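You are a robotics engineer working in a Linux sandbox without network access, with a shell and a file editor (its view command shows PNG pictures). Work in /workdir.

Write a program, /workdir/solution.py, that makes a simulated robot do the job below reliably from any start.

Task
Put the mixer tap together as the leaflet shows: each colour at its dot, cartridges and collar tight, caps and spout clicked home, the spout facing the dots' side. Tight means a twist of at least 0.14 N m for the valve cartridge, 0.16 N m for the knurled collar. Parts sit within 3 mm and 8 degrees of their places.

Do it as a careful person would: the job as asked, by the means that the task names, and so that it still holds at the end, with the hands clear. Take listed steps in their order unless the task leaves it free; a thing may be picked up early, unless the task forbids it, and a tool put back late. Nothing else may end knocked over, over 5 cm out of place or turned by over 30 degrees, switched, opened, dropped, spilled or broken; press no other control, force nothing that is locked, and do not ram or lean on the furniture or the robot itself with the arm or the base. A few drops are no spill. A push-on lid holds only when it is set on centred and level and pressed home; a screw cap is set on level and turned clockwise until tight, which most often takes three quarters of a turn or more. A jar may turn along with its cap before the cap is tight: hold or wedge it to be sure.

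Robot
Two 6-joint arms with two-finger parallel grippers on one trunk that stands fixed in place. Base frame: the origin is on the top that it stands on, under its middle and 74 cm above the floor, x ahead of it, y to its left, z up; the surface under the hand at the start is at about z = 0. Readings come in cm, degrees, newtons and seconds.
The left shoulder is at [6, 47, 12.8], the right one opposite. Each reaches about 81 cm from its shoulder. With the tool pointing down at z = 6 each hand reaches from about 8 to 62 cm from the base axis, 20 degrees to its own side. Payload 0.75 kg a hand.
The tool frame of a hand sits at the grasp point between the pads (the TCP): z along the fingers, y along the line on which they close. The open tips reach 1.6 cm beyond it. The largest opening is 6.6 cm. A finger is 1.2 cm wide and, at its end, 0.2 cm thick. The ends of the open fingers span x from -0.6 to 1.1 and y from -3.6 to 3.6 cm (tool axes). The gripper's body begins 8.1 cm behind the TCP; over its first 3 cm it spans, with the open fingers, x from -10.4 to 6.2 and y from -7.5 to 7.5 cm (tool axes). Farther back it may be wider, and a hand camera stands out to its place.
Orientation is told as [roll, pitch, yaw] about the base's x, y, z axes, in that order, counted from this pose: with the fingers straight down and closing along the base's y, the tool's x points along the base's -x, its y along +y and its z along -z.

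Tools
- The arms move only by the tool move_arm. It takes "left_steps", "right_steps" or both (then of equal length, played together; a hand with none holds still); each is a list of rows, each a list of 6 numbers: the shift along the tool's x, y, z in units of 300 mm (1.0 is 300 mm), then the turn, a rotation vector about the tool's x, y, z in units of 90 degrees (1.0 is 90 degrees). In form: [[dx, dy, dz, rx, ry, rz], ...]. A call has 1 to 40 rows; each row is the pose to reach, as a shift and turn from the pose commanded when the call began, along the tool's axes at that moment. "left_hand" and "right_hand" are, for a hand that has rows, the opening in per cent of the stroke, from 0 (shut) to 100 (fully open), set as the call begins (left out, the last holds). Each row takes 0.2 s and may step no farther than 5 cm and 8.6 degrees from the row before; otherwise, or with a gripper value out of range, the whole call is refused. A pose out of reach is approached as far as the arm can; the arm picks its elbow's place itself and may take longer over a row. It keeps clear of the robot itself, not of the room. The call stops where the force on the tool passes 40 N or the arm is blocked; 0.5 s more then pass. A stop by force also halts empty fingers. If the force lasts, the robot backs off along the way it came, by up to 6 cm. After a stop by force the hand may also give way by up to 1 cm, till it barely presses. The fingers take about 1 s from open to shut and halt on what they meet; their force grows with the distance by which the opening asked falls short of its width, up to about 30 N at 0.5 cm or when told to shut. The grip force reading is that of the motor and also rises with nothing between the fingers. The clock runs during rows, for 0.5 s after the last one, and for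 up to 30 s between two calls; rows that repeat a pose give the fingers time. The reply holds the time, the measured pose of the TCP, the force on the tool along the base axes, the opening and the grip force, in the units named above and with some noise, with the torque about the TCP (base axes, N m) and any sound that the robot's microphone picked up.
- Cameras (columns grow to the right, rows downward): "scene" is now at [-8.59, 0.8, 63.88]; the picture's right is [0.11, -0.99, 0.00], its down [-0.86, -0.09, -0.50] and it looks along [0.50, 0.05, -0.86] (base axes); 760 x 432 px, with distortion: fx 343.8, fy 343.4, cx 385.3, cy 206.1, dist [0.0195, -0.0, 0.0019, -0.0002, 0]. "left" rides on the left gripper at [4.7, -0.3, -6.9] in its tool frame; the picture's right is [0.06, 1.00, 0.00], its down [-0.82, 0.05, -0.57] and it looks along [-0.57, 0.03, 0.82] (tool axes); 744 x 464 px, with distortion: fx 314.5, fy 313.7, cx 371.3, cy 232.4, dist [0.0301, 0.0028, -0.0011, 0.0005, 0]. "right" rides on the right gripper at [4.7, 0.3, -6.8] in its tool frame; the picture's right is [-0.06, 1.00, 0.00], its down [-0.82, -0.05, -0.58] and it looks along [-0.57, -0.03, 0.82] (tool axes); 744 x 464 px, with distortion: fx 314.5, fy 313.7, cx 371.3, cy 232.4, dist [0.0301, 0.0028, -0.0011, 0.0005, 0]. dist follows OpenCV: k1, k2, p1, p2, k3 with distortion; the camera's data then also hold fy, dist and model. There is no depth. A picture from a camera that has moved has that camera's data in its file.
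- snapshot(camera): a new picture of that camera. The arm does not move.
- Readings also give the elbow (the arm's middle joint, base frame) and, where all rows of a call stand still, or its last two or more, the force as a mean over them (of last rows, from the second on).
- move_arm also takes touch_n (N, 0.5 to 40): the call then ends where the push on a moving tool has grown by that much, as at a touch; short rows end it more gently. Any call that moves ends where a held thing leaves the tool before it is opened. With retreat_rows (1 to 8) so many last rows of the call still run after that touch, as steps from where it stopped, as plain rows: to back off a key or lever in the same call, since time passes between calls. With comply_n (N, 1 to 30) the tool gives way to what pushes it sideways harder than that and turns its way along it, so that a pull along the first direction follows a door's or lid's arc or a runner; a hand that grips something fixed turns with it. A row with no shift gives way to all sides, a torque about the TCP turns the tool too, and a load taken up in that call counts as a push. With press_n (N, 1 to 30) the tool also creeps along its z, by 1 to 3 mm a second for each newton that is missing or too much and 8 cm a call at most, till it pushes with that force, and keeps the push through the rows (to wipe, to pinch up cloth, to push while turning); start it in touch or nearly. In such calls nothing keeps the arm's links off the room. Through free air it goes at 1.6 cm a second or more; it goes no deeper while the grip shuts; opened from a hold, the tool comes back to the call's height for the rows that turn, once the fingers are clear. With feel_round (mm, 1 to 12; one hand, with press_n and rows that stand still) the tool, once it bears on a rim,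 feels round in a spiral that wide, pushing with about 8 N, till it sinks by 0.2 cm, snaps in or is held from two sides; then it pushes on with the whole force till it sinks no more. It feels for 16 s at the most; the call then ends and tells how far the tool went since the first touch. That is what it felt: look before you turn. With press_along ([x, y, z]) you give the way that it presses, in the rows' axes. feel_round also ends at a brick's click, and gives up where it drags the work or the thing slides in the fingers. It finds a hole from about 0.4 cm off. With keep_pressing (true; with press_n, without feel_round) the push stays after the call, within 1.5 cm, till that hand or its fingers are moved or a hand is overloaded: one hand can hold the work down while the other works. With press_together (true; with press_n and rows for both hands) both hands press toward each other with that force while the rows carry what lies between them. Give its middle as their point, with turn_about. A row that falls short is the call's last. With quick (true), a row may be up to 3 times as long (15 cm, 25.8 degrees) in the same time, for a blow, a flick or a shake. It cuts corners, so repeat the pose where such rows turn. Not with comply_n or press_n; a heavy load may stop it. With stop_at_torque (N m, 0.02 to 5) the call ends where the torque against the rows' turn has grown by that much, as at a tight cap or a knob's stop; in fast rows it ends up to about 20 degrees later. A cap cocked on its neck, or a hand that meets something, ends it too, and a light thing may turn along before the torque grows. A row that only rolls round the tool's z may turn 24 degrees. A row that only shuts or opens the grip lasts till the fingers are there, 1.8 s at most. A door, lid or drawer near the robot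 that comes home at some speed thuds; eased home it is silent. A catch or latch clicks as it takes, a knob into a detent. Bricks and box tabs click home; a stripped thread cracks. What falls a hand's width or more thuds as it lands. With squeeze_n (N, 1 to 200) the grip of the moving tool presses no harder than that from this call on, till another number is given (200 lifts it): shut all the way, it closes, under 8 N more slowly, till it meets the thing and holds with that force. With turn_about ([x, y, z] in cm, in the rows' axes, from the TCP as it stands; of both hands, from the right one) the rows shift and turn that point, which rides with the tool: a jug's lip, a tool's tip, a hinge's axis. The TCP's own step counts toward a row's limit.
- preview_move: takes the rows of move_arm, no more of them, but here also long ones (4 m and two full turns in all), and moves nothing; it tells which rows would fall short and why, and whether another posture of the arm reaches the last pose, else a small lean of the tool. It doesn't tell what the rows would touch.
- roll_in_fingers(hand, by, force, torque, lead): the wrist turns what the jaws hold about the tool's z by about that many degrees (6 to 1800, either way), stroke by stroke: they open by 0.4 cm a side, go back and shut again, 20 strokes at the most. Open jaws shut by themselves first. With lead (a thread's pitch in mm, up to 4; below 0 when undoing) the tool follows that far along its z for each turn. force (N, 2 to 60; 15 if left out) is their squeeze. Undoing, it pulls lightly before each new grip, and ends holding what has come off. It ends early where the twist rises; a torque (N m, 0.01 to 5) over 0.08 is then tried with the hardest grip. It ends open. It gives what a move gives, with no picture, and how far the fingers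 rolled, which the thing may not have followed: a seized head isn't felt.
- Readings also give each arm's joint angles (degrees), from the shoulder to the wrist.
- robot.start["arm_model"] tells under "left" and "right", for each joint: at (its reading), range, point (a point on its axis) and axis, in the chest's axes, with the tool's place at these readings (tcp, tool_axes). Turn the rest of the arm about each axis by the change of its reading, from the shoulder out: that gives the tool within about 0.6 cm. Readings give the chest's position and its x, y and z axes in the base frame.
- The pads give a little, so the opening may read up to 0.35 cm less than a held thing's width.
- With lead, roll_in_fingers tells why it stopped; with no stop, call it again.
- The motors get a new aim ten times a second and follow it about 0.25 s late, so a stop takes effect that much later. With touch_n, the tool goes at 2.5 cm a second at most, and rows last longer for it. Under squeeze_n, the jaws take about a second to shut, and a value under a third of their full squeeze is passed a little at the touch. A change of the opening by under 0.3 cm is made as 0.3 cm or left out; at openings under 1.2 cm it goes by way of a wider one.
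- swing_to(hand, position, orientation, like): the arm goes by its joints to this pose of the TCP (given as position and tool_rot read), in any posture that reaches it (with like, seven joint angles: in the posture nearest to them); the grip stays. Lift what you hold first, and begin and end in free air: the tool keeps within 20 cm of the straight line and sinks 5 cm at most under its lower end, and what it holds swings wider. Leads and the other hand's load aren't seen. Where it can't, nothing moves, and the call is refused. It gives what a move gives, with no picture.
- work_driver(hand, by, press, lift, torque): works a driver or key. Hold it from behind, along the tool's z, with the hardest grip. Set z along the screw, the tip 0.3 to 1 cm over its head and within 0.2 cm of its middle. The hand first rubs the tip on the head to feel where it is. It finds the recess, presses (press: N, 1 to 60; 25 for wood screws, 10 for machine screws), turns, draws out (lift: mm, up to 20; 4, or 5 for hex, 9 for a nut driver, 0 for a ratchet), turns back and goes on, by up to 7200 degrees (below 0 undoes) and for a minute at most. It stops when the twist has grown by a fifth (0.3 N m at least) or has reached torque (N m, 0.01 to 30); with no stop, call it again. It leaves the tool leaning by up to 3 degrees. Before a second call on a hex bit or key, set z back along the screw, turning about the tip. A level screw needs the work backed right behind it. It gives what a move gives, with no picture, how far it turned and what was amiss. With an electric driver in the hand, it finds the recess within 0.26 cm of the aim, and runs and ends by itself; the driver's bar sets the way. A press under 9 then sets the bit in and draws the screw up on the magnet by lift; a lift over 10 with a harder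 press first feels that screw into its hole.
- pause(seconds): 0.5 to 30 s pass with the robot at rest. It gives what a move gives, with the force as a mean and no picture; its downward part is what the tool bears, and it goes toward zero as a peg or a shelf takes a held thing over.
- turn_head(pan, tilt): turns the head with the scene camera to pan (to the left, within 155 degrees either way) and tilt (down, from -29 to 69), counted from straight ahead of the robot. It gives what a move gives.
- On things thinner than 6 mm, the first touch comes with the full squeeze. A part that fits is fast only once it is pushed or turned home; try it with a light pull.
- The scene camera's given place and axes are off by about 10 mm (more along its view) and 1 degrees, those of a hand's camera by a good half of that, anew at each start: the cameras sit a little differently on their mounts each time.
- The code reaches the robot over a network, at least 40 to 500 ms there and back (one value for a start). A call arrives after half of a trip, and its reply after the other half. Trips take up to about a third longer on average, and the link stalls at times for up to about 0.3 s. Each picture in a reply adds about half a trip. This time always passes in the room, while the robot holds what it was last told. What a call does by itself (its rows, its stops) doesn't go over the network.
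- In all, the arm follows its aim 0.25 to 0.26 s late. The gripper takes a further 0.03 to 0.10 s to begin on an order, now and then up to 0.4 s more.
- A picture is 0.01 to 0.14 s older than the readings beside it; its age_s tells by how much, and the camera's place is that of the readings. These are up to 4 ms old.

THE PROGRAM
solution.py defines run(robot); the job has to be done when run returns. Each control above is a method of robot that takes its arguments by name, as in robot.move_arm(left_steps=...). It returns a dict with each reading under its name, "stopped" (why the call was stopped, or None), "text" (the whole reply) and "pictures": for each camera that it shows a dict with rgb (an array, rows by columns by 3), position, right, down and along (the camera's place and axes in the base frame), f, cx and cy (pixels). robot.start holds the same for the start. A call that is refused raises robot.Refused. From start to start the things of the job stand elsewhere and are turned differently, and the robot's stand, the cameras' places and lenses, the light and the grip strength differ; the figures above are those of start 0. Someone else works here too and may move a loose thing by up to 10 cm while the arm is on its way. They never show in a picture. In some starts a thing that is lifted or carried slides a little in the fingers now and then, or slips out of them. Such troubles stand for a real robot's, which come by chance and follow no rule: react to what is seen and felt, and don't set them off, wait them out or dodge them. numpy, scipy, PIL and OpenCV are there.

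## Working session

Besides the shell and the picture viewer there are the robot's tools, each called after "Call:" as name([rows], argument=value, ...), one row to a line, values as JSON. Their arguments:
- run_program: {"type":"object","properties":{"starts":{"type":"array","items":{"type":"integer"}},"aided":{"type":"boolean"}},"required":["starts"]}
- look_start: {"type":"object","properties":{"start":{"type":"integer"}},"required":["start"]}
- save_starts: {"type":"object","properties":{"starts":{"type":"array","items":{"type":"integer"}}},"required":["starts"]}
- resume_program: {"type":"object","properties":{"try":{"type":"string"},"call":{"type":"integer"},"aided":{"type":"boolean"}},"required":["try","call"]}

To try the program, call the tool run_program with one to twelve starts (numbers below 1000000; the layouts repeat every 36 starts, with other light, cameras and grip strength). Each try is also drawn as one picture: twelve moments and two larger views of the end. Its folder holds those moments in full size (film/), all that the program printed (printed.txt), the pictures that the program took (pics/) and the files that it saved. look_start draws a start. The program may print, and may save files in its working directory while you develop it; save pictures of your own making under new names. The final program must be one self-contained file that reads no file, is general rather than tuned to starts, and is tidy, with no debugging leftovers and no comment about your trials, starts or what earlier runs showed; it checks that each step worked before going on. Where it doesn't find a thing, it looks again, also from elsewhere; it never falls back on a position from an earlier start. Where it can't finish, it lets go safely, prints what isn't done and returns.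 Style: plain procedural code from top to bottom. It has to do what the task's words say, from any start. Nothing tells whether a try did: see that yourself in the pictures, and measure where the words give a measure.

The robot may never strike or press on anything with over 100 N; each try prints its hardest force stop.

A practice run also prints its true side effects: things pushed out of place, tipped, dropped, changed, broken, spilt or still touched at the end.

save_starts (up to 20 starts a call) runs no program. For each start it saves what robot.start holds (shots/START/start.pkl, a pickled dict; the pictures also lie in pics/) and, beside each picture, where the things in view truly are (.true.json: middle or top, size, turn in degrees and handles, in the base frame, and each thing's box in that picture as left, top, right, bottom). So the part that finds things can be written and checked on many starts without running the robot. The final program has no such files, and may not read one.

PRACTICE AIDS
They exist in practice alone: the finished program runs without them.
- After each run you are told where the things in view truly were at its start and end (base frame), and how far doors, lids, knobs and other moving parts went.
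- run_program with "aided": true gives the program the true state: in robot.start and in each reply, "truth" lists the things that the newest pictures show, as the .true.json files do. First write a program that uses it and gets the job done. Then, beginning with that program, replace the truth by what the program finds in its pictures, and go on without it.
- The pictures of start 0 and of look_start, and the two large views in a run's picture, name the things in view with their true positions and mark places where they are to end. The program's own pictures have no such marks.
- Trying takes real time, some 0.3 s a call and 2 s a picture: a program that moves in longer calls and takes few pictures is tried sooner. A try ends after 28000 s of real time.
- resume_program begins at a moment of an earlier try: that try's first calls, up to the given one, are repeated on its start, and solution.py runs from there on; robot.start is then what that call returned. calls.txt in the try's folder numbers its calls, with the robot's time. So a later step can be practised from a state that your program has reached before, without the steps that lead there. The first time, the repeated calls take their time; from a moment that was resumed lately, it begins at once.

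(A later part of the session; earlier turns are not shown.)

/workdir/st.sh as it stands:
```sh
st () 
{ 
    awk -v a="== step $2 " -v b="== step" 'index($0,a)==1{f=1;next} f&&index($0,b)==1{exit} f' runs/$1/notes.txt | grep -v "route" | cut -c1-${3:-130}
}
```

```bash
cd /workdir; cat src/f_job.py
```

```text
# ---------------------------------------------------------------- the job

PARKED = (24, 8, 22, 0, 0)
LOOKOUTS = [PARKED, (33, 20, 20, -30, 15), (44, 15, 23, 0, -5), (42, 40, 22, 10, -10), (44, 60, 21, -10, 0),
            (38, 68, 20, -40, -10), (38, 55, 20, -100, -10), (32, 30, 20, -120, 0), (30, 45, 21, -50, 25),
            (28, 40, 20, 50, -25), (36, 64, 20, 65, 10), (27, 62, 20, 150, 0), (36, 10, 20, 150, -10)]
WAYPOINTS = [(40, 55, 17, 0, 0), (36, 25, 19, 0, 0)]
WORKING_HEADING, HOVER, LIFT, ENTRY, RELAY_COST = 45, 5.0, 3.0, 1.4, 4.0

# For each part: the fingertips' height over its foot, its width there and the squeeze; then the heights of its foot
# as it passes each rim of what it goes onto, as it is let go, and at home.
PARTS = {name: dict(zip(('tip', 'width', 'squeeze', 'rims', 'release', 'home'), values)) for name, values in {
    'seat seal': (0.42, 1.8, 5, [6.4], 5.98, 4.4),
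    'red cartridge': (1.35, 2.7, 20, [6.4], 5.75, 5.7), 'blue cartridge': (1.35, 2.7, 20, [6.4], 5.75, 5.7),
    'base ring': (0.27, 4.6, 10, [11.0, 7.6, 6.4], 4.6, 4.4), 'shroud': (2.0, 4.0, 26, [11.0, 8.0, 6.4], 5.4, 5.2),
    'handle': (0.9, 2.2, 26, [11.0], 8.75, 8.6),
    'red cap': (0.3, 1.8, 28, [11.0], 10.45, 10.4), 'blue cap': (0.3, 1.8, 28, [11.0], 10.45, 10.4),
    'strainer': (0.4, 2.5, 24, [7.4], 7.0, 4.4), 'bush': (0.65, 2.5, 26, [7.4], 6.8, 5.2),
    'spout seal': (0.45, 2.5, 2.5, [7.4], 7.1, 6.6), 'collar': (0.6, 4.4, 15, [7.4], 6.75, 6.7),
    'spout': (0, 1.8, 30, [7.8], 5.6, 5.4)}.items()}
# For the parts that sink into a bore: the opening, and the fingertips' height over the foot, to feel that they are down.
SUNKEN = {'seat seal': (0, 0.85), 'strainer': (0, 1.8), 'bush': (1.4, 1.85), 'spout seal': (1.85, 0.8)}
DROOP = frame(p=2.6 * UP) @ frame(turn(1, 5)) @ frame(p=-2.6 * UP)  # how the loose spout leans in the collar
SLIPS = np.stack(np.meshgrid(np.arange(-10, 11), [0], np.arange(-10, 11), indexing='ij'), -1)[:, 0] / 10
PECKS = 0.075 * np.sqrt(np.arange(22))[:, None] * turn(2, 137.5 * np.arange(22))[..., 0]  # a spiral of places to try
LEAFLET = [('seat seal', 'red'), ('seat seal', 'blue'), ('red cartridge', 'red'), ('blue cartridge', 'blue'),
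           ('base ring', 'red'), ('base ring', 'blue'), ('shroud', 'red'), ('shroud', 'blue'),
           ('handle', 'red'), ('handle', 'blue'), ('red cap', 'red'), ('blue cap', 'blue'),
           ('strainer', 'middle'), ('bush', 'middle'), ('spout seal', 'middle'), ('collar', 'middle'), ('spout', 'middle')]


def begin(robot):
    for hand in SIDE:
        mount = np.linalg.inv(read_tool(hand, robot.start)) @ stated_pose(robot.start['pictures'][hand])
        ARM[hand] = {'base': np.eye(4), 'offset': np.zeros(6), 'tips': frame(p=[0.38, 0, 1.72]),
                     'stated mount': mount, 'mount': mount, 'load': None}
        take_readings(hand, robot.start)
        ARM[hand]['command'] = ARM[hand]['q']
        anchor(robot, hand)
        follow(robot, hand, sweep(ARM[hand]['q'], aloft(hand, *PARKED)))


def tour(hand):
    """Joint angles from which a hand's camera sees the whole table: the lookouts, and halfway to each."""
    corners = np.array([aloft(hand, *lookout) for lookout in LOOKOUTS + [PARKED]])
    return np.stack([(corners[:-1] + corners[1:]) / 2, corners[1:]], 1).reshape(-1, 6)


def survey(robot):
    """Find the tap and its parts in pictures by both hands; if something is missing, again from twice as many places."""
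    for step in (2, 1):
        views = []
        for hand in SIDE:
            for q in tour(hand)[step - 1::step]:
                follow(robot, hand, sweep(ARM[hand]['q'], q))
                views.append(look(robot, hand))
        WORLD.clear()
        with suppress(ValueError, IndexError):  # too few features to work with
            calibrate(views)
            find_tap(views)
        if 'tap' in WORLD:
            find_rack(views)
            WORLD['things'] = find_things(views, [name for name, _ in LEAFLET], open_table(), [0.75, 0.45])
            note('survey', len(WORLD['things']), [(t['name'], '%.2f' % t['score']) for t in WORLD['things'][-4:]], DEBUG['tap'][0], DEBUG['rack'])  # DEBUG
            if len(WORLD['things']) == len(LEAFLET):
                break


def travel(robot, hand, goal, anyhow=False):
    """Go through free air to the joint angles, with the other arm parked."""
    for other in SIDE:
        if other != hand and np.abs(ARM[other]['q'] - aloft(other, *PARKED)).max() > 3:
            go(robot, other, aloft(other, *PARKED), anyhow=True)
    return go(robot, hand, goal, anyhow)


def go(robot, hand, goal, anyhow=False):
    """Take the best way to the joint angles if it is free, or anyhow. Returns whether the hand got there."""
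    arm, load = ARM[hand], ARM[hand]['load']
    anchor(robot, hand)
    points = carry(load['held'], filling(SHAPES[load['name']], 0.8)) if load else np.zeros((0, 3))
    corners, free = route(hand, goal, arm['width'], obstacles(load), points)
    note('  route', hand, len(corners), 'lack %.1f gap %.1f' % DEBUG['lack'], np.array([tips(hand, q)[2, 3] for q in corners]))  # DEBUG
    if not free and not anyhow:
        return False
    for corner in corners:
        if np.abs(corner - arm['q']).max() > 0.8 and not follow(robot, hand, sweep(arm['q'], corner)):
            return False
    return True


def measure_seats(robot):
    """Where each arm finds each boss that it can work on: by a look from close by, turned as it will work there,
    and by a touch on its rim."""
    WORLD['seats'] = {}
    for hand in SIDE:
        for boss, y in sorted(WORLD['bosses'].items(), key=lambda item: SIDE[hand] * item[1]):
            shape, seat = SHAPES[boss + ' boss'], WORLD['tap'] @ frame(p=[0, y, 0])
            rim = tip_frame(shape[0]['T'][:3, 3] + shape[0]['height'] * UP, SIDE[hand] * WORKING_HEADING)
            if not np.isfinite(strain(hand, shifted(seat @ rim, np.outer([0, 2.2, 4.5], UP))).max()):
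                continue
            jaws(robot, hand, 4.6)
            travel(robot, hand, joints_for(hand, backed(seat @ rim, 2.2)))
            view = look(robot, hand)
            log('seat', view, boss=boss)  # DEBUG
            seat, score = fit(shape, seat, [view], sliding(1.2), 0.12)
            note('seat', hand, boss, (seat - WORLD['tap'] @ frame(p=[0, y, 0]))[:3, 3], '%.2f' % score)  # DEBUG
            if score > 0.15:
                jaws(robot, hand, 2 * shape[0]['hole'] + 0.2)
                settle(robot, hand, backed(seat @ rim, 0.7), 0.1)
                height = feel_height(robot, hand, seat @ rim)
                WORLD['seats'][hand, boss] = fit(shape, shifted(seat, height * UP), [view], sliding(0.4), 0.1, rounds=4)[0]
                slide(robot, hand, backed(tips(hand), 3))


def line_of_sight(view, thing):
    sight = middle_of(thing['name'], thing['pose']) - view['T'][:3, 3]
    return sight / length(sight)


def locate(thing, view, reach):
    """Measure a thing from close by. Returns whether it is still there, and lies much as it did."""
    name, upright, handled = thing['name'], abs(thing['pose'][2, 2]) > 0.7, 'held' in thing
    turns = 8 * reach * (name in ('handle', 'spout') or not upright)
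    spans = np.array(sliding(reach, turns), float)
    if name == 'spout':
        spans[:2, :3] = thing['pose'][:3, :2].T * [[0.3 * reach], [reach]] * [1, 1, 0]
    pose, rating = rated(name, *fit(SHAPES[name], thing['pose'], [view], spans, 0.12, rounds=3))
    note('  locate', (pose - thing['pose'])[:3, 3], '%.2f' % rating)  # DEBUG
    log('locate', view, name=name, pose=pose)  # DEBUG
    telling = name != 'spout' and pose[2, 3] < 4 and (name not in SMALL or line_of_sight(view, thing)[2] < -0.55)
    if telling and rating < (1.3 if thing.get('sought') else 0.9):
        other, better = recognise(name, middle_of(name, pose) * [1, 1, 0], [view], 2, handled)
        if better > max(1.2 * rating, 0.5 if handled and name in SMALL else 0.75):
            note('  lies otherwise', (other - thing['pose'])[:3, 3], 'up %.1f' % other[2, 2], '%.2f' % better)  # DEBUG
            thing.update(pose=other, lost=False)
            return False
    thing['lost'] = rating < (0.3 if thing.get('sought') else 0.5)
    if not thing['lost']:
        thing['pose'] = pose
    return not thing['lost']


def likeness_in_hand(robot, hand):
    """How well a new picture shows the load at each shift along the pads."""
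    load, view = ARM[hand]['load'], look(robot, hand)
    squash = np.diag([1, (ARM[hand]['width'] + 0.1) / PARTS['spout seal']['width'] if load['name'] == 'spout seal' else 1, 1, 1])
    scores = likeness(SHAPES[load['name']], tips(hand) @ shifted(squash @ load['gripped'], SLIPS.reshape(-1, 3)), [view], (), 0.15)
    log('held', view, name=load['name'], pose=tips(hand) @ load['gripped'])  # DEBUG
    return np.maximum(scores / max(scores.max(), 0.25) - 0.3, 0).reshape(SLIPS.shape[:2])


def check_load(robot, hand):
    """Measure how far the load has slid in the fingers, by how it looks now and how it looked when it was gripped."""
    load = ARM[hand]['load']
    match = cv2.filter2D(likeness_in_hand(robot, hand), -1, load['first look'], borderType=cv2.BORDER_CONSTANT)
    slip = SLIPS.reshape(-1, 3)[((match + 0.3) * np.exp(-np.abs(SLIPS) @ [0.3, 0, 0.1])).argmax()]
    note('  in hand', slip, '%.2f' % (match.max() / (1e-9 + (load['first look'] ** 2).sum())), 'w', ARM[hand]['width'], truth_of(robot, hand, load, False))  # DEBUG
    load['held'] = shifted(load['gripped'], slip)


def sight_spigot(robot, hand, seat):
    """Measure with the other hand's camera how the held spout's spigot hangs over the collar. Returns whether both are seen."""
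    load, watcher, views = ARM[hand]['load'], next(other for other in SIDE if other != hand), []
    resting, collar = load['pose'], shifted(seat, (PARTS['collar']['home'] - 0.5) * UP)
    load['pose'] = tips(hand) @ load['held']
    jaws(robot, watcher, FULL_OPENING)
    for q in viewpoints(watcher, seat[:3, 3] + 8.6 * UP):
        if go(robot, watcher, q):
            views.append(look(robot, watcher))
    pose, load['pose'] = load['pose'], resting
    if not views:
        return False
    hanging = moved(SHAPES['spigot'], frame(p=-arch(75)))
    top = fit(hanging, pose @ frame(p=arch(75)), views, np.diag([0, 0, 1.6, 10, 10, 0])[2:5], 0.2, rounds=1)[0]
    spigot, score = fit(SHAPES['spigot'], top @ frame(p=-arch(75)), views, np.diag([0.3, 0.3, 0.3, 2.4, 2.4, 0])[:5], 0.15, rounds=4)
    seen, also = fit(SHAPES['collar'], collar, views, sliding(0.8) + [[0, 0, 0.4, 0, 0, 0]], 0.12, moved(SHAPES['spigot'], spigot), 4)
    note('  spigot', (spigot - pose)[:3, 3], 'tilt', np.degrees(spigot[:2, 2]), '%.2f' % score, 'collar', (seen - collar)[:3, 3], '%.2f' % also, 'w', ARM[hand]['width'])  # DEBUG
    for view in views:  # DEBUG
        log('watch', view, name='spigot', pose=spigot)  # DEBUG
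        log('watch', view, name='collar', pose=seen)  # DEBUG
    load['held'] = np.linalg.inv(tips(hand)) @ shifted(spigot, (collar - seen)[:3, 3])
    return min(score, also) > 0.12


def ranged(thing, views):
    """The pose of a thing to go for. Seen at a flat angle, a slight error in the table's height makes a large one in the
    range, so for the smallest parts that is then taken from two views."""
    name, pose, sight = thing['name'], thing['pose'], line_of_sight(views[-1], thing)
    if len(views) < 2 or sight[2] < -0.62 or name not in SMALL:
        return pose
    across = np.cross(sight, UP) / length(sight[:2])
    spans = np.c_[[1.4 * sight, 0.12 * across, 0.12 * np.cross(sight, across)], np.zeros((3, 3))]
    note('  ranged', (fit(SHAPES[name], pose, views, spans, 0.12)[0] - pose)[:3, 3])  # DEBUG
    return fit(SHAPES[name], pose, views, spans, 0.12)[0]


def close_on(robot, hand, thing):
    """Come in to a thing, measuring it on the way, and shut the fingers. Returns whether they hold it."""
    grip, views = ARM[hand]['grip'], []
    for reach, back in ((1.5, 2.2), (0.4, 0.7)):
        views.append(look(robot, hand))
        if not locate(thing, views[-1], reach):
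            return False
        pose = ranged(thing, views)
        if not settle(robot, hand, backed(pose @ grip['T'], back), 0.1 * back + 0.03):
            return False
    if abs(lower(robot, hand, pose @ grip['T'])) > 0.22:
        return False
    note('  at', (np.linalg.inv(pose @ grip['T']) @ tips(hand))[:3, 3])  # DEBUG
    jaws(robot, hand, 0, PARTS[thing['name']]['squeeze'])
    note('  shut', ARM[hand]['width'], (np.linalg.inv(pose @ grip['T']) @ tips(hand))[:3, 3], 'elbow %.0f' % ARM[hand]['q'][2])  # DEBUG
    if not -0.5 - 0.9 * (thing['name'] == 'spout seal') < ARM[hand]['width'] - grip['width'] < 0.3:
        return False
    held = np.linalg.inv(tips(hand)) @ pose
    held[1, 3] -= (held @ grip['T'])[1, 3]
    thing.update(held=held, gripped=held, width=ARM[hand]['width'], tried=[], sought=False)
    ARM[hand]['load'] = thing
    thing['first look'] = likeness_in_hand(robot, hand)
    return True


def held_squarely(hand):
    """Whether the fingers have shut at the right depth, and the load looks as if it sat where it should between them."""
    arm, load = ARM[hand], ARM[hand]['load']
    sight = arm['tips'][:3, 3] - arm['mount'][:3, 3] + middle_of(load['name'], load['held'])
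    near = (length(np.cross(SLIPS, sight)) < 0.2 * length(sight)) & (length(SLIPS) < 0.6)
    note('  square %.2f %.2f' % ((load['held'] @ arm['grip']['T'])[2, 3], load['first look'][near].max()))  # DEBUG
    return abs((load['held'] @ arm['grip']['T'])[2, 3]) < 0.22 and load['first look'][near].max() > 0.5


def grasp(robot, thing, move):
    """Go to a thing and take hold of it, afresh if it doesn't sit squarely. Returns whether it is held."""
    hand, grip = move['hand'], move['grip']
    thing['pose'], ARM[hand]['grip'] = thing['pose'] @ move['turn'], grip
    jaws(robot, hand, grip['opening'])
    if not travel(robot, hand, joints_for(hand, backed(thing['pose'] @ grip['T'], HOVER))):
        return False
    for attempts_left in (2, 1, 0):
        if not close_on(robot, hand, thing):
            return False
        if not attempts_left or thing['name'] == 'spout' or grip['rank'] == 2 or held_squarely(hand):
            return True
        note('  REGRIP')  # DEBUG
        let_go(robot, hand, HOVER)
        jaws(robot, hand, grip['opening'])


def let_go(robot, hand, back):
    """Open the fingers a little and draw back along them."""
    ARM[hand]['load'], grip = None, ARM[hand]['grip']
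    relax(robot, hand)
    jaws(robot, hand, max(ARM[hand]['width'] + 0.6, min(grip['width'] + 0.9, grip['opening'])))
    slide(robot, hand, backed(tips(hand), back))


def set_down(robot, hand, place):
    """Put the load down at that place, or, if there is no way there, back where it came from."""
    arm, load = ARM[hand], ARM[hand]['load']
    for place, anyhow in ((place, False), (load['pose'], True)):
        above = joints_for(hand, shifted(place, LIFT * UP) @ np.linalg.inv(load['held']))
< truncated lines 265-318 >
...  break
        else:
            return False
        seat = shifted(seat, (tips(hand) - at(depth))[:3, 3] * [1, 1, 0])
    if depth > release:
        lower(robot, hand, at(release))
        note('  down', (tips(hand) - at(release))[:3, 3], ARM[hand]['force'], *DEBUG['shorts'])  # DEBUG
    if ARM[hand]['load'] and load['name'] != 'spout':  # DEBUG
        log('last', look(robot, hand), name=load['name'], pose=tips(hand) @ load['held'])  # DEBUG
        note('  last', truth_of(robot, hand, load, False))  # DEBUG
    return ARM[hand]['load'] is load


def insert(robot, hand, boss, angle):
    """Bring the load down onto its boss, or lift it off again if it won't go. Returns whether it left the fingers there."""
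    load = ARM[hand]['load']
    part, seat = PARTS[load['name']], WORLD['seats'].get((hand, boss), WORLD['tap']) @ yawed(angle)
    entry = shifted(seat, (part['rims'][0] + ENTRY) * UP) @ np.linalg.inv(load['held'])
    down = travel(robot, hand, joints_for(hand, entry)) and work_down(robot, hand, seat)
    there = length((tips(hand) - entry)[:2, 3]) < 2.5
    if there and not down and ARM[hand]['load']:
        slide(robot, hand, shifted(tips(hand), max((entry - tips(hand))[2, 3], 0) * UP))
    if not down and (ARM[hand]['load'] or not there):
        return False
    let_go(robot, hand, max((entry - tips(hand))[2, 3], 3))
    load.update(pose=shifted(seat, part['home'] * UP), lost=False, fell=not down)
    log('placed', look(robot, hand), name=load['name'], pose=load['pose'], boss=boss)  # DEBUG
    note('  placed', truth_of(robot, hand, load, False))  # DEBUG
    return True


def over(hand, thing, height):
    """The fingertips' frame, pointing straight down, at a height over the foot of a thing."""
    return tip_frame(thing['pose'][:3, 3] + height * UP, heading_of(tips(hand)) + 180)


def tamp(robot, hand, thing):
    """Push a part down in its bore with the fingertips, and stir it if it resists. Returns whether it is down."""
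    opening, height = SUNKEN[thing['name']]
    top, short = over(hand, thing, height), 0
    jaws(robot, hand, opening, 10)
    for radius in (0, 0.3, 0.45):
        settle(robot, hand, backed(top, short + 0.3 if radius else 2.4), 0.06)
        if radius:
            wriggle(robot, hand, backed(top, max(short - 0.8, 0)), radius)
        short = min(lower(robot, hand, top), 2.4)
        note('  tamp', (tips(hand) - top)[:3, 3], ARM[hand]['force'], ARM[hand]['width'], *DEBUG['shorts'])  # DEBUG
        if short < 0.4:
            break
    else:
        thing['pose'] = shifted(thing['pose'], (height + short - SHAPES[thing['name']][0]['height']) * UP)
    slide(robot, hand, backed(top, 4.2))
    jaws(robot, hand, 3.5)
    return short < 0.4


def in_place(robot, hand, thing, boss):
    """Whether pictures from two sides show a thing at home. If not, note that it is caught higher up, askew or gone."""
    name, views = thing['name'], [look(robot, hand)]
    slide(robot, hand, tips(hand) @ yawed(-80 * SIDE[hand]))
    views.append(look(robot, hand))
    others = [s for other in WORLD['things'] if other.get('fitted') for s in moved(SHAPES[other['name']], other['pose'])]
    others += moved(SHAPES[boss + ' boss'], WORLD['seats'][hand, boss])
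    turns = 45 * (name == 'handle')
    seen, home = fit(SHAPES[name], thing['pose'], views, sliding(0.3, turns) + [[0, 0, 0.3, 0, 0, 0]], 0.15, others)
    pose, caught = fit(SHAPES[name], shifted(thing['pose'], 2.5 * UP), views, sliding(0.6, turns) + [[0, 0, 1.7, 0, 0, 0]], 0.2, others, 2)
    note('  in place %.2f caught %.2f' % (home, caught), (pose - thing['pose'])[:3, 3], truth_of(robot, hand, thing, False))  # DEBUG
    for view in views:  # DEBUG
        log('in place', view, name=name, pose=thing['pose'], boss=boss, others=others)  # DEBUG
    unclear = home < 0.4 * TYPICAL_LIKENESS[name]
    if name == 'shroud':  # it hides the cartridge's coloured ring
        ring = thing['pose'][:3, 3] + 3 * UP + 0.9 * turn(2, np.arange(0, 360, 20))[None, :, :, 0]
        unclear |= plan_view(views, ring)[..., LABEL[boss]].mean() > 0.3
    if (unclear or thing['fell']) and search(robot, thing, gone=False):
        return False
    if name in SUNKEN:
        return True
    if caught > max(1.1 * home, (0.6 if unclear or thing['fell'] else 0.9) * TYPICAL_LIKENESS[name]):
        thing['pose'] = pose
        return False
    if unclear:
        thing['lost'] = True
        return False
    askew = wrap(heading_of(seen) - heading_of(thing['pose']), 90)
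    note('  askew %.1f' % askew)  # DEBUG
    thing['pose'] = thing['pose'] @ yawed(askew)
    return abs(askew) < 6


def click_cap(robot, hand, cap):
    """Press a cap home with the tips of the shut fingers. Returns whether it has clicked."""
    if not clicked():
        top = over(hand, cap, 1.2)
        jaws(robot, hand, 0, 10)
        if settle(robot, hand, backed(top, 0.5), 0.08) and slide(robot, hand, top, 0.3):
            press_home(robot, hand)
        slide(robot, hand, backed(top, 2.5))
    log('pressed', look(robot, hand), name=cap['name'], pose=cap['pose'])  # DEBUG
    note('  placed', truth_of(robot, hand, cap, False))  # DEBUG
    return clicked()


def tighten(robot, hand, thing, boss):
    """Screw a thing down by quarter turns of the wrist, till the twist has shown in two grips that it is tight."""
    arm, seat, part = ARM[hand], WORLD['seats'][hand, boss], PARTS[thing['name']]
    heading = heading_of(seat) + SIDE[hand] * 90 + 45
    hold = tip_frame(seat[:3, 3] + 6.9 * UP, heading) @ frame(p=arm['tips'][:3, 3] * [1, 1, 0])
    roll, turned, tight = np.eye(6)[5] * SIDE[hand], 0, 0
    jaws(robot, hand, part['width'] + 0.9)
    travel(robot, hand, joints_for(hand, backed(hold, 3.5)))
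    settle(robot, hand, backed(hold, 2), 0.1)
    twists = []  # DEBUG
    while turned < 2000 and tight < 2:
        settle(robot, hand, hold, 0.15)
        jaws(robot, hand, 0, 19 if thing['name'] == 'collar' else 25)
        twists.append('w%.2f z%.2f' % (arm['width'], tips(hand)[2, 3] - hold[2, 3]))  # DEBUG
        if arm['width'] < 0.7 * part['width']:
            jaws(robot, hand, part['width'] + 0.8)
            break
        start, step, twist = arm['command'], 90 if turned < 900 else 18, 0
        for angle in range(step, 91, step):
            drive(robot, hand, [start + angle * roll] * 2)
            turned, before, twist = turned + step, twist, arm['torque'][2]
            twists.append('%.2f' % twist)  # DEBUG
            if twist >= 0.25 or before >= 0.18:  # a twist that stays just short of the mark means that the fingers slip
                tight += 1 if twist >= 0.25 else 0.5
                break
        drive(robot, hand, [arm['command'] - 15 * max(twist - 0.05, 0) * roll])
        jaws(robot, hand, part['width'] + 0.8)
        drive(robot, hand, [start])
    slide(robot, hand, backed(tips(hand), 4.5))
    thing['pose'] = shifted(thing['pose'], -0.5 * (tight >= 2) * UP)
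    note('  screwed', turned, ' '.join(twists))  # DEBUG
    log('screwed', look(robot, hand), name=thing['name'], pose=thing['pose'], boss=boss)  # DEBUG
    note('  placed', truth_of(robot, hand, thing, False))  # DEBUG
    return tight >= 2 and turned > 500


def finish_spout(robot, spout):
    """Turn the spout toward the dots, in as many grips as that takes, and then click it home."""
    def askew():
        return wrap(heading_of(WORLD['tap']) + 180 - heading_of(spout['pose']))
    spout['pose'] = spout['pose'] @ DROOP
    for _ in range(8):
        move = plan_swivel(spout, askew())
        if move is None:
            break
        hand, last, home = move['hand'], move['angle'] == askew(), False
        note('swivel', hand, '%.0f of %.0f' % (move['angle'], askew()), 'cost %.1f' % move['cost'], describe(spout['pose'] @ move['grip']['T']))  # DEBUG
        if grasp(robot, spout, move):
            ARM[hand]['load'], angle = None, askew() if last else move['angle']
            axis = WORLD['seats'].get((hand, 'middle'), WORLD['tap'])
            turns = axis @ yawed(np.linspace(0, angle, int(abs(angle) / 2.5) + 2)) @ np.linalg.inv(axis)
            start = tips(hand)  # DEBUG
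            follow(robot, hand, joints_for(hand, turns @ tips(hand)))
            note('  turned %.1f' % angle, (tips(hand) - turns[-1] @ start)[:3, 3], ARM[hand]['force'])  # DEBUG
            spout['pose'] = turns[-1] @ spout['pose']
            if last and abs(angle) < 5:
                settle(robot, hand, spout['pose'] @ np.linalg.inv(DROOP) @ np.linalg.inv(spout['pose']) @ tips(hand), 0.1)
                spy(robot, hand, 'straight', spout)  # DEBUG
                press_home(robot, hand)
                home = clicked()
                spout['pose'] = spout['pose'] @ np.linalg.inv(DROOP) if home else spout['pose']
        elif spout['lost']:
            break
        let_go(robot, hand, HOVER)
        found = locate(spout, look(robot, hand), 0.8)
        spy(robot, hand, 'released', spout)  # DEBUG
        note('  placed', truth_of(robot, hand, spout, False), 'askew %.1f' % askew())  # DEBUG
        if home:
            return found and clicked() and abs(askew()) < 7
    return False


def search(robot, thing, gone=True):
    """Look for a thing round its last place, and farther off if it fell. If it is known to be gone from there, a poorer
    likeness will do where no other thing accounts for it."""
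    name, others = thing['name'], [other for other in WORLD['things'] if other is not thing]
    spot, known, views, masked = thing['pose'][:3, 3] * [1, 1, 0], obstacles(thing).data, [], []

    def off_sight(choice):
        camera = flange(choice[0], choice[1]) @ ARM[choice[0]]['mount']
        sight = spot - camera[:3, 3]
        return length(sight) * (3 - 2 * sight @ camera[:3, 2] / length(sight))
    choices = sorted([(hand, q) for hand in SIDE for q in tour(hand)], key=off_sight)
    stages = [(choices[:6], 14, 0.6), (choices[6:14], 25, 0.52), (choices[14::2], 200, 0.45)]
    for group, radius, standard in stages if gone or thing['fell'] else stages[:1]:
        for hand, q in sorted(group, key=lambda choice: (choice[0], choice[1][5])):
            travel(robot, hand, q)
            if ARM[hand]['width'] < FULL_OPENING - 0.3:
                jaws(robot, hand, FULL_OPENING)
            views.append(look(robot, hand))
            masked.append(views[-1] if name == 'spout' else without_edges_of(known, views[-1]))
            log('search', views[-1], name=name, pose=thing['pose'])  # DEBUG
        area = open_table() & (length(TABLE - spot) < radius)
        found = (name in SMALL and find_on_ledges(views, name, others)
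                 or find_things(views, [name], area, [0.85], others)
                 or find_things(masked, [name], area, [0.75, standard if gone else 0.75], others))
        if found:
            note('  found again', (found[0]['pose'] - thing['pose'])[:3, 3], 'up %.1f' % found[0]['pose'][2, 2], '%.2f' % found[0]['score'], len(views))  # DEBUG
            thing.update(pose=found[0]['pose'], lost=False, sought=True)
            return True
    return False


def secure(robot, hand, thing, boss):
    """Finish the fitting of a thing that has been let go on its boss. Returns whether it then sits as it should."""
    name = thing['name']
    if name == 'spout':
        return finish_spout(robot, thing)
    if 'cap' in name:
        return click_cap(robot, hand, thing)
    if 'cartridge' in name or name == 'collar':
        return tighten(robot, hand, thing, boss)
    return (name not in SUNKEN or tamp(robot, hand, thing)) and in_place(robot, hand, thing, boss)


def install(robot, name, boss):
    """Fetch a part, by way of other places on the table if need be, and fit it. Returns whether that worked."""
    loose = [thing for thing in WORLD['things'] if thing['name'] == name and not thing.get('fitted')]
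    if not loose:
        loose = [{'name': name, 'pose': WORLD['tap'], 'lost': True}]
        WORLD['things'] += loose
    thing = max(loose, key=lambda thing: (np.linalg.inv(WORLD['tap']) @ thing['pose'])[1, 3] * WORLD['bosses'][boss])
    SOUNDS.clear()
    for _ in range(14):
        if thing.get('lost') and not search(robot, thing):
            return False
        move = plan(thing, boss)
        if move is None and thing.get('sought'):
            return False
        if move is None:
            thing['lost'] = True
            continue
        hand = move['hand']
        note(name, boss, hand, thing['pose'][:2, 3], 'cost %.1f' % move['cost'], describe(thing['pose'] @ move['turn'] @ move['grip']['T']), 'w', move['grip']['width'], '' if move['place'] is None else ('relay', move['place'][:3, 3]))  # DEBUG
        tried = thing.get('tried', []) + [(hand, thing['pose'] @ move['turn'] @ move['grip']['T'])]
        if not grasp(robot, thing, move):
            note('  FAILED', tips(hand)[:3, 3], truth_of(robot, hand, thing))  # DEBUG
            if not thing.get('lost'):
                thing['tried'] = tried
                let_go(robot, hand, 3)
            continue
        spy(robot, hand, 'gripped')  # DEBUG
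        if name == 'spout':  # it is heavy: till it has been measured, reckon that it hangs lower
            thing['held'] = thing['held'] @ frame(p=-UP)
        lifted = slide(robot, hand, shifted(tips(hand), (LIFT + 1.7 * (name == 'spout')) * UP))
        spy(robot, hand, 'lifted')  # DEBUG
        if lifted and move['place'] is None and insert(robot, hand, boss, move['angle']):
            thing['fitted'] = secure(robot, hand, thing, boss)
            if thing['fitted'] or name == 'spout':
                return thing['fitted']
        if ARM[hand]['load']:
            set_down(robot, hand, thing['pose'] if move['place'] is None else move['place'])
            thing['tried'] = tried
    return False


def withdraw(robot):
    """Put back whatever a hand still holds, and take both hands clear of the work."""
    for hand in SIDE:
        if ARM[hand]['load']:
            set_down(robot, hand, ARM[hand]['load']['pose'])
    for hand in SIDE:
        go(robot, hand, aloft(hand, *PARKED), anyhow=True)


def run(robot):
    steps = list(LEAFLET)
    try:
        begin(robot)
        survey(robot)
        if 'things' in WORLD:
            furnish()
            measure_seats(robot)
            checkpoint(robot, 0)  # DEBUG
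            if 'work' in globals(): return work(robot, 0)  # DEBUG
            while steps and install(robot, *steps[0]):
                steps.pop(0)
                checkpoint(robot, len(LEAFLET) - len(steps))  # DEBUG
            if steps: checkpoint(robot, 99)  # DEBUG
        else:
            print('The tap body was not found.')
    except Exception as error:
        print('The work was broken off:', error)
        import traceback; traceback.print_exc()  # DEBUG
    if 'fixtures' in WORLD:
        with suppress(robot.Refused):
            withdraw(robot)
    if steps:
        print('Not done:', '; '.join(f'{name} at the {boss} boss' for name, boss in steps))
```

```bash
cd /workdir; . ./st.sh; st 066_start167 16 260
```

```text
spout middle right [ 34.98 -18.33] cost 0.9 head 91 pitch -18 w 1.8 
  locate [0.09 0.36 0.  ] 1.81
  locate [-0.06  0.09  0.  ] 1.81
  at [ 0.11  0.19 -0.04]
  shut 1.71 [ 0.12  0.16 -0.05] elbow 107
  spigot [ 0.17 -0.29  1.76] tilt [-2.07 -0.13] 0.54 collar [0.06 0.05 0.12] 0.50 w 1.71
  down 7.25 [0. 0.] [-0.07 -0.12  0.18] [-0.   -0.04 -0.12] [-1.4 -4.3 -5.6] 0.26 -0.12
  down [0.05 0.07 0.27] [-0.9 -0.8 -1.6] 0.27 0.27 0.27
  placed 
swivel right -80 of -80 cost 5.3 head 80 pitch -5
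  locate [0.04 0.23 0.  ] 1.67
  locate [-0.01 -0.05  0.  ] 1.70
  at [-0.08  0.01 -0.07]
  shut 1.71 [-0.06  0.01 -0.06] elbow 58
STOP right []
  turned -80.9 [ 0.13 -0.9   0.02] [-1.5 -8.2  0.2]
STOP right []
STOP right []
  locate [-0.11 -0.48  0.  ] 0.57
  placed  askew 3.4
swivel left 3 of 3 cost 0.6 head -3 pitch 0
  locate [-0.09 -1.39  0.  ] 0.59
  locate [-0.15 -0.3   0.  ] 0.37
```

```bash
cd /workdir; sed -n 262,322p src/f_job.py
```

```text
    for place, anyhow in ((place, False), (load['pose'], True)):
        above = joints_for(hand, shifted(place, LIFT * UP) @ np.linalg.inv(load['held']))
        if arm['load'] and travel(robot, hand, above, anyhow):
            check_load(robot, hand)
            goal = place @ np.linalg.inv(load['held'])
            if settle(robot, hand, shifted(goal, (0.7 + 2.3 * (load['name'] == 'spout')) * UP), 0.12):
                lower(robot, hand, goal)
            break
    if arm['load']:
        load['pose'] = place
    let_go(robot, hand, HOVER)


def press_home(robot, hand):
    """Push straight down, step by step, till it clicks."""
    arm, start, drift = ARM[hand], tips(hand), np.zeros(3)
    for depth in np.arange(0.5, 4.2, 0.4):
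        if clicked() or arm['force'][2] > 30:
            break
        q = joints_for(hand, shifted(start, -depth * UP - drift))
        drive(robot, hand, [q + leads(hand, q)[0]] * 2)
        drift += (tips(hand) - start)[:3, 3] * [0.7, 0.7, 0]
        note('  press', '%.1f' % depth, (tips(hand) - start)[:3, 3], arm['force'], arm['torque'])  # DEBUG
    relax(robot, hand)


def work_down(robot, hand, seat):
    """Lower the load onto a boss, feeling for the way past each rim. Returns whether it got down to where it is let go."""
    load = ARM[hand]['load']
    part = PARTS[load['name']]

    def at(height, offset=0):
        return shifted(seat, height * UP + offset) @ np.linalg.inv(load['held'])
    seat = inject(seat, load)  # DEBUG
    for rim in part['rims']:
        for attempt, offset in enumerate(PECKS):
            if attempt or rim == part['rims'][0]:
                if not slide(robot, hand, at(rim + 1.2)):
                    return False
                if load['name'] != 'spout':
                    check_load(robot, hand)
                elif not sight_spigot(robot, hand, seat):
                    return False
            release = part['release'] + max(part['tip'] - (at(0) - seat)[2, 3], 0)  # the fingertips go no lower than planned
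            depth = max(rim - 0.55, release)
            if depth > rim - 0.15 or not settle(robot, hand, at(rim + 0.3, offset), 0.05):
                return False
            above = (tips(hand) - at(rim + 0.3, offset))[:3, 3]  # DEBUG
            if load['name'] not in ('spout', 'spout seal', 'seat seal'):
                wriggle(robot, hand, at(depth, offset), 0.13)
            short = lower(robot, hand, at(depth, offset))
            if not ARM[hand]['load']:
                return False
            note('  down %.2f' % depth, offset[:2], above, (tips(hand) - at(depth, offset))[:3, 3], ARM[hand]['force'], *DEBUG['shorts'])  # DEBUG
            if short < 0.2 + 0.01 * attempt:
                break
        else:
            return False
        seat = shifted(seat, (tips(hand) - at(depth))[:3, 3] * [1, 1, 0])
    if depth > release:
        lower(robot, hand, at(release))
```

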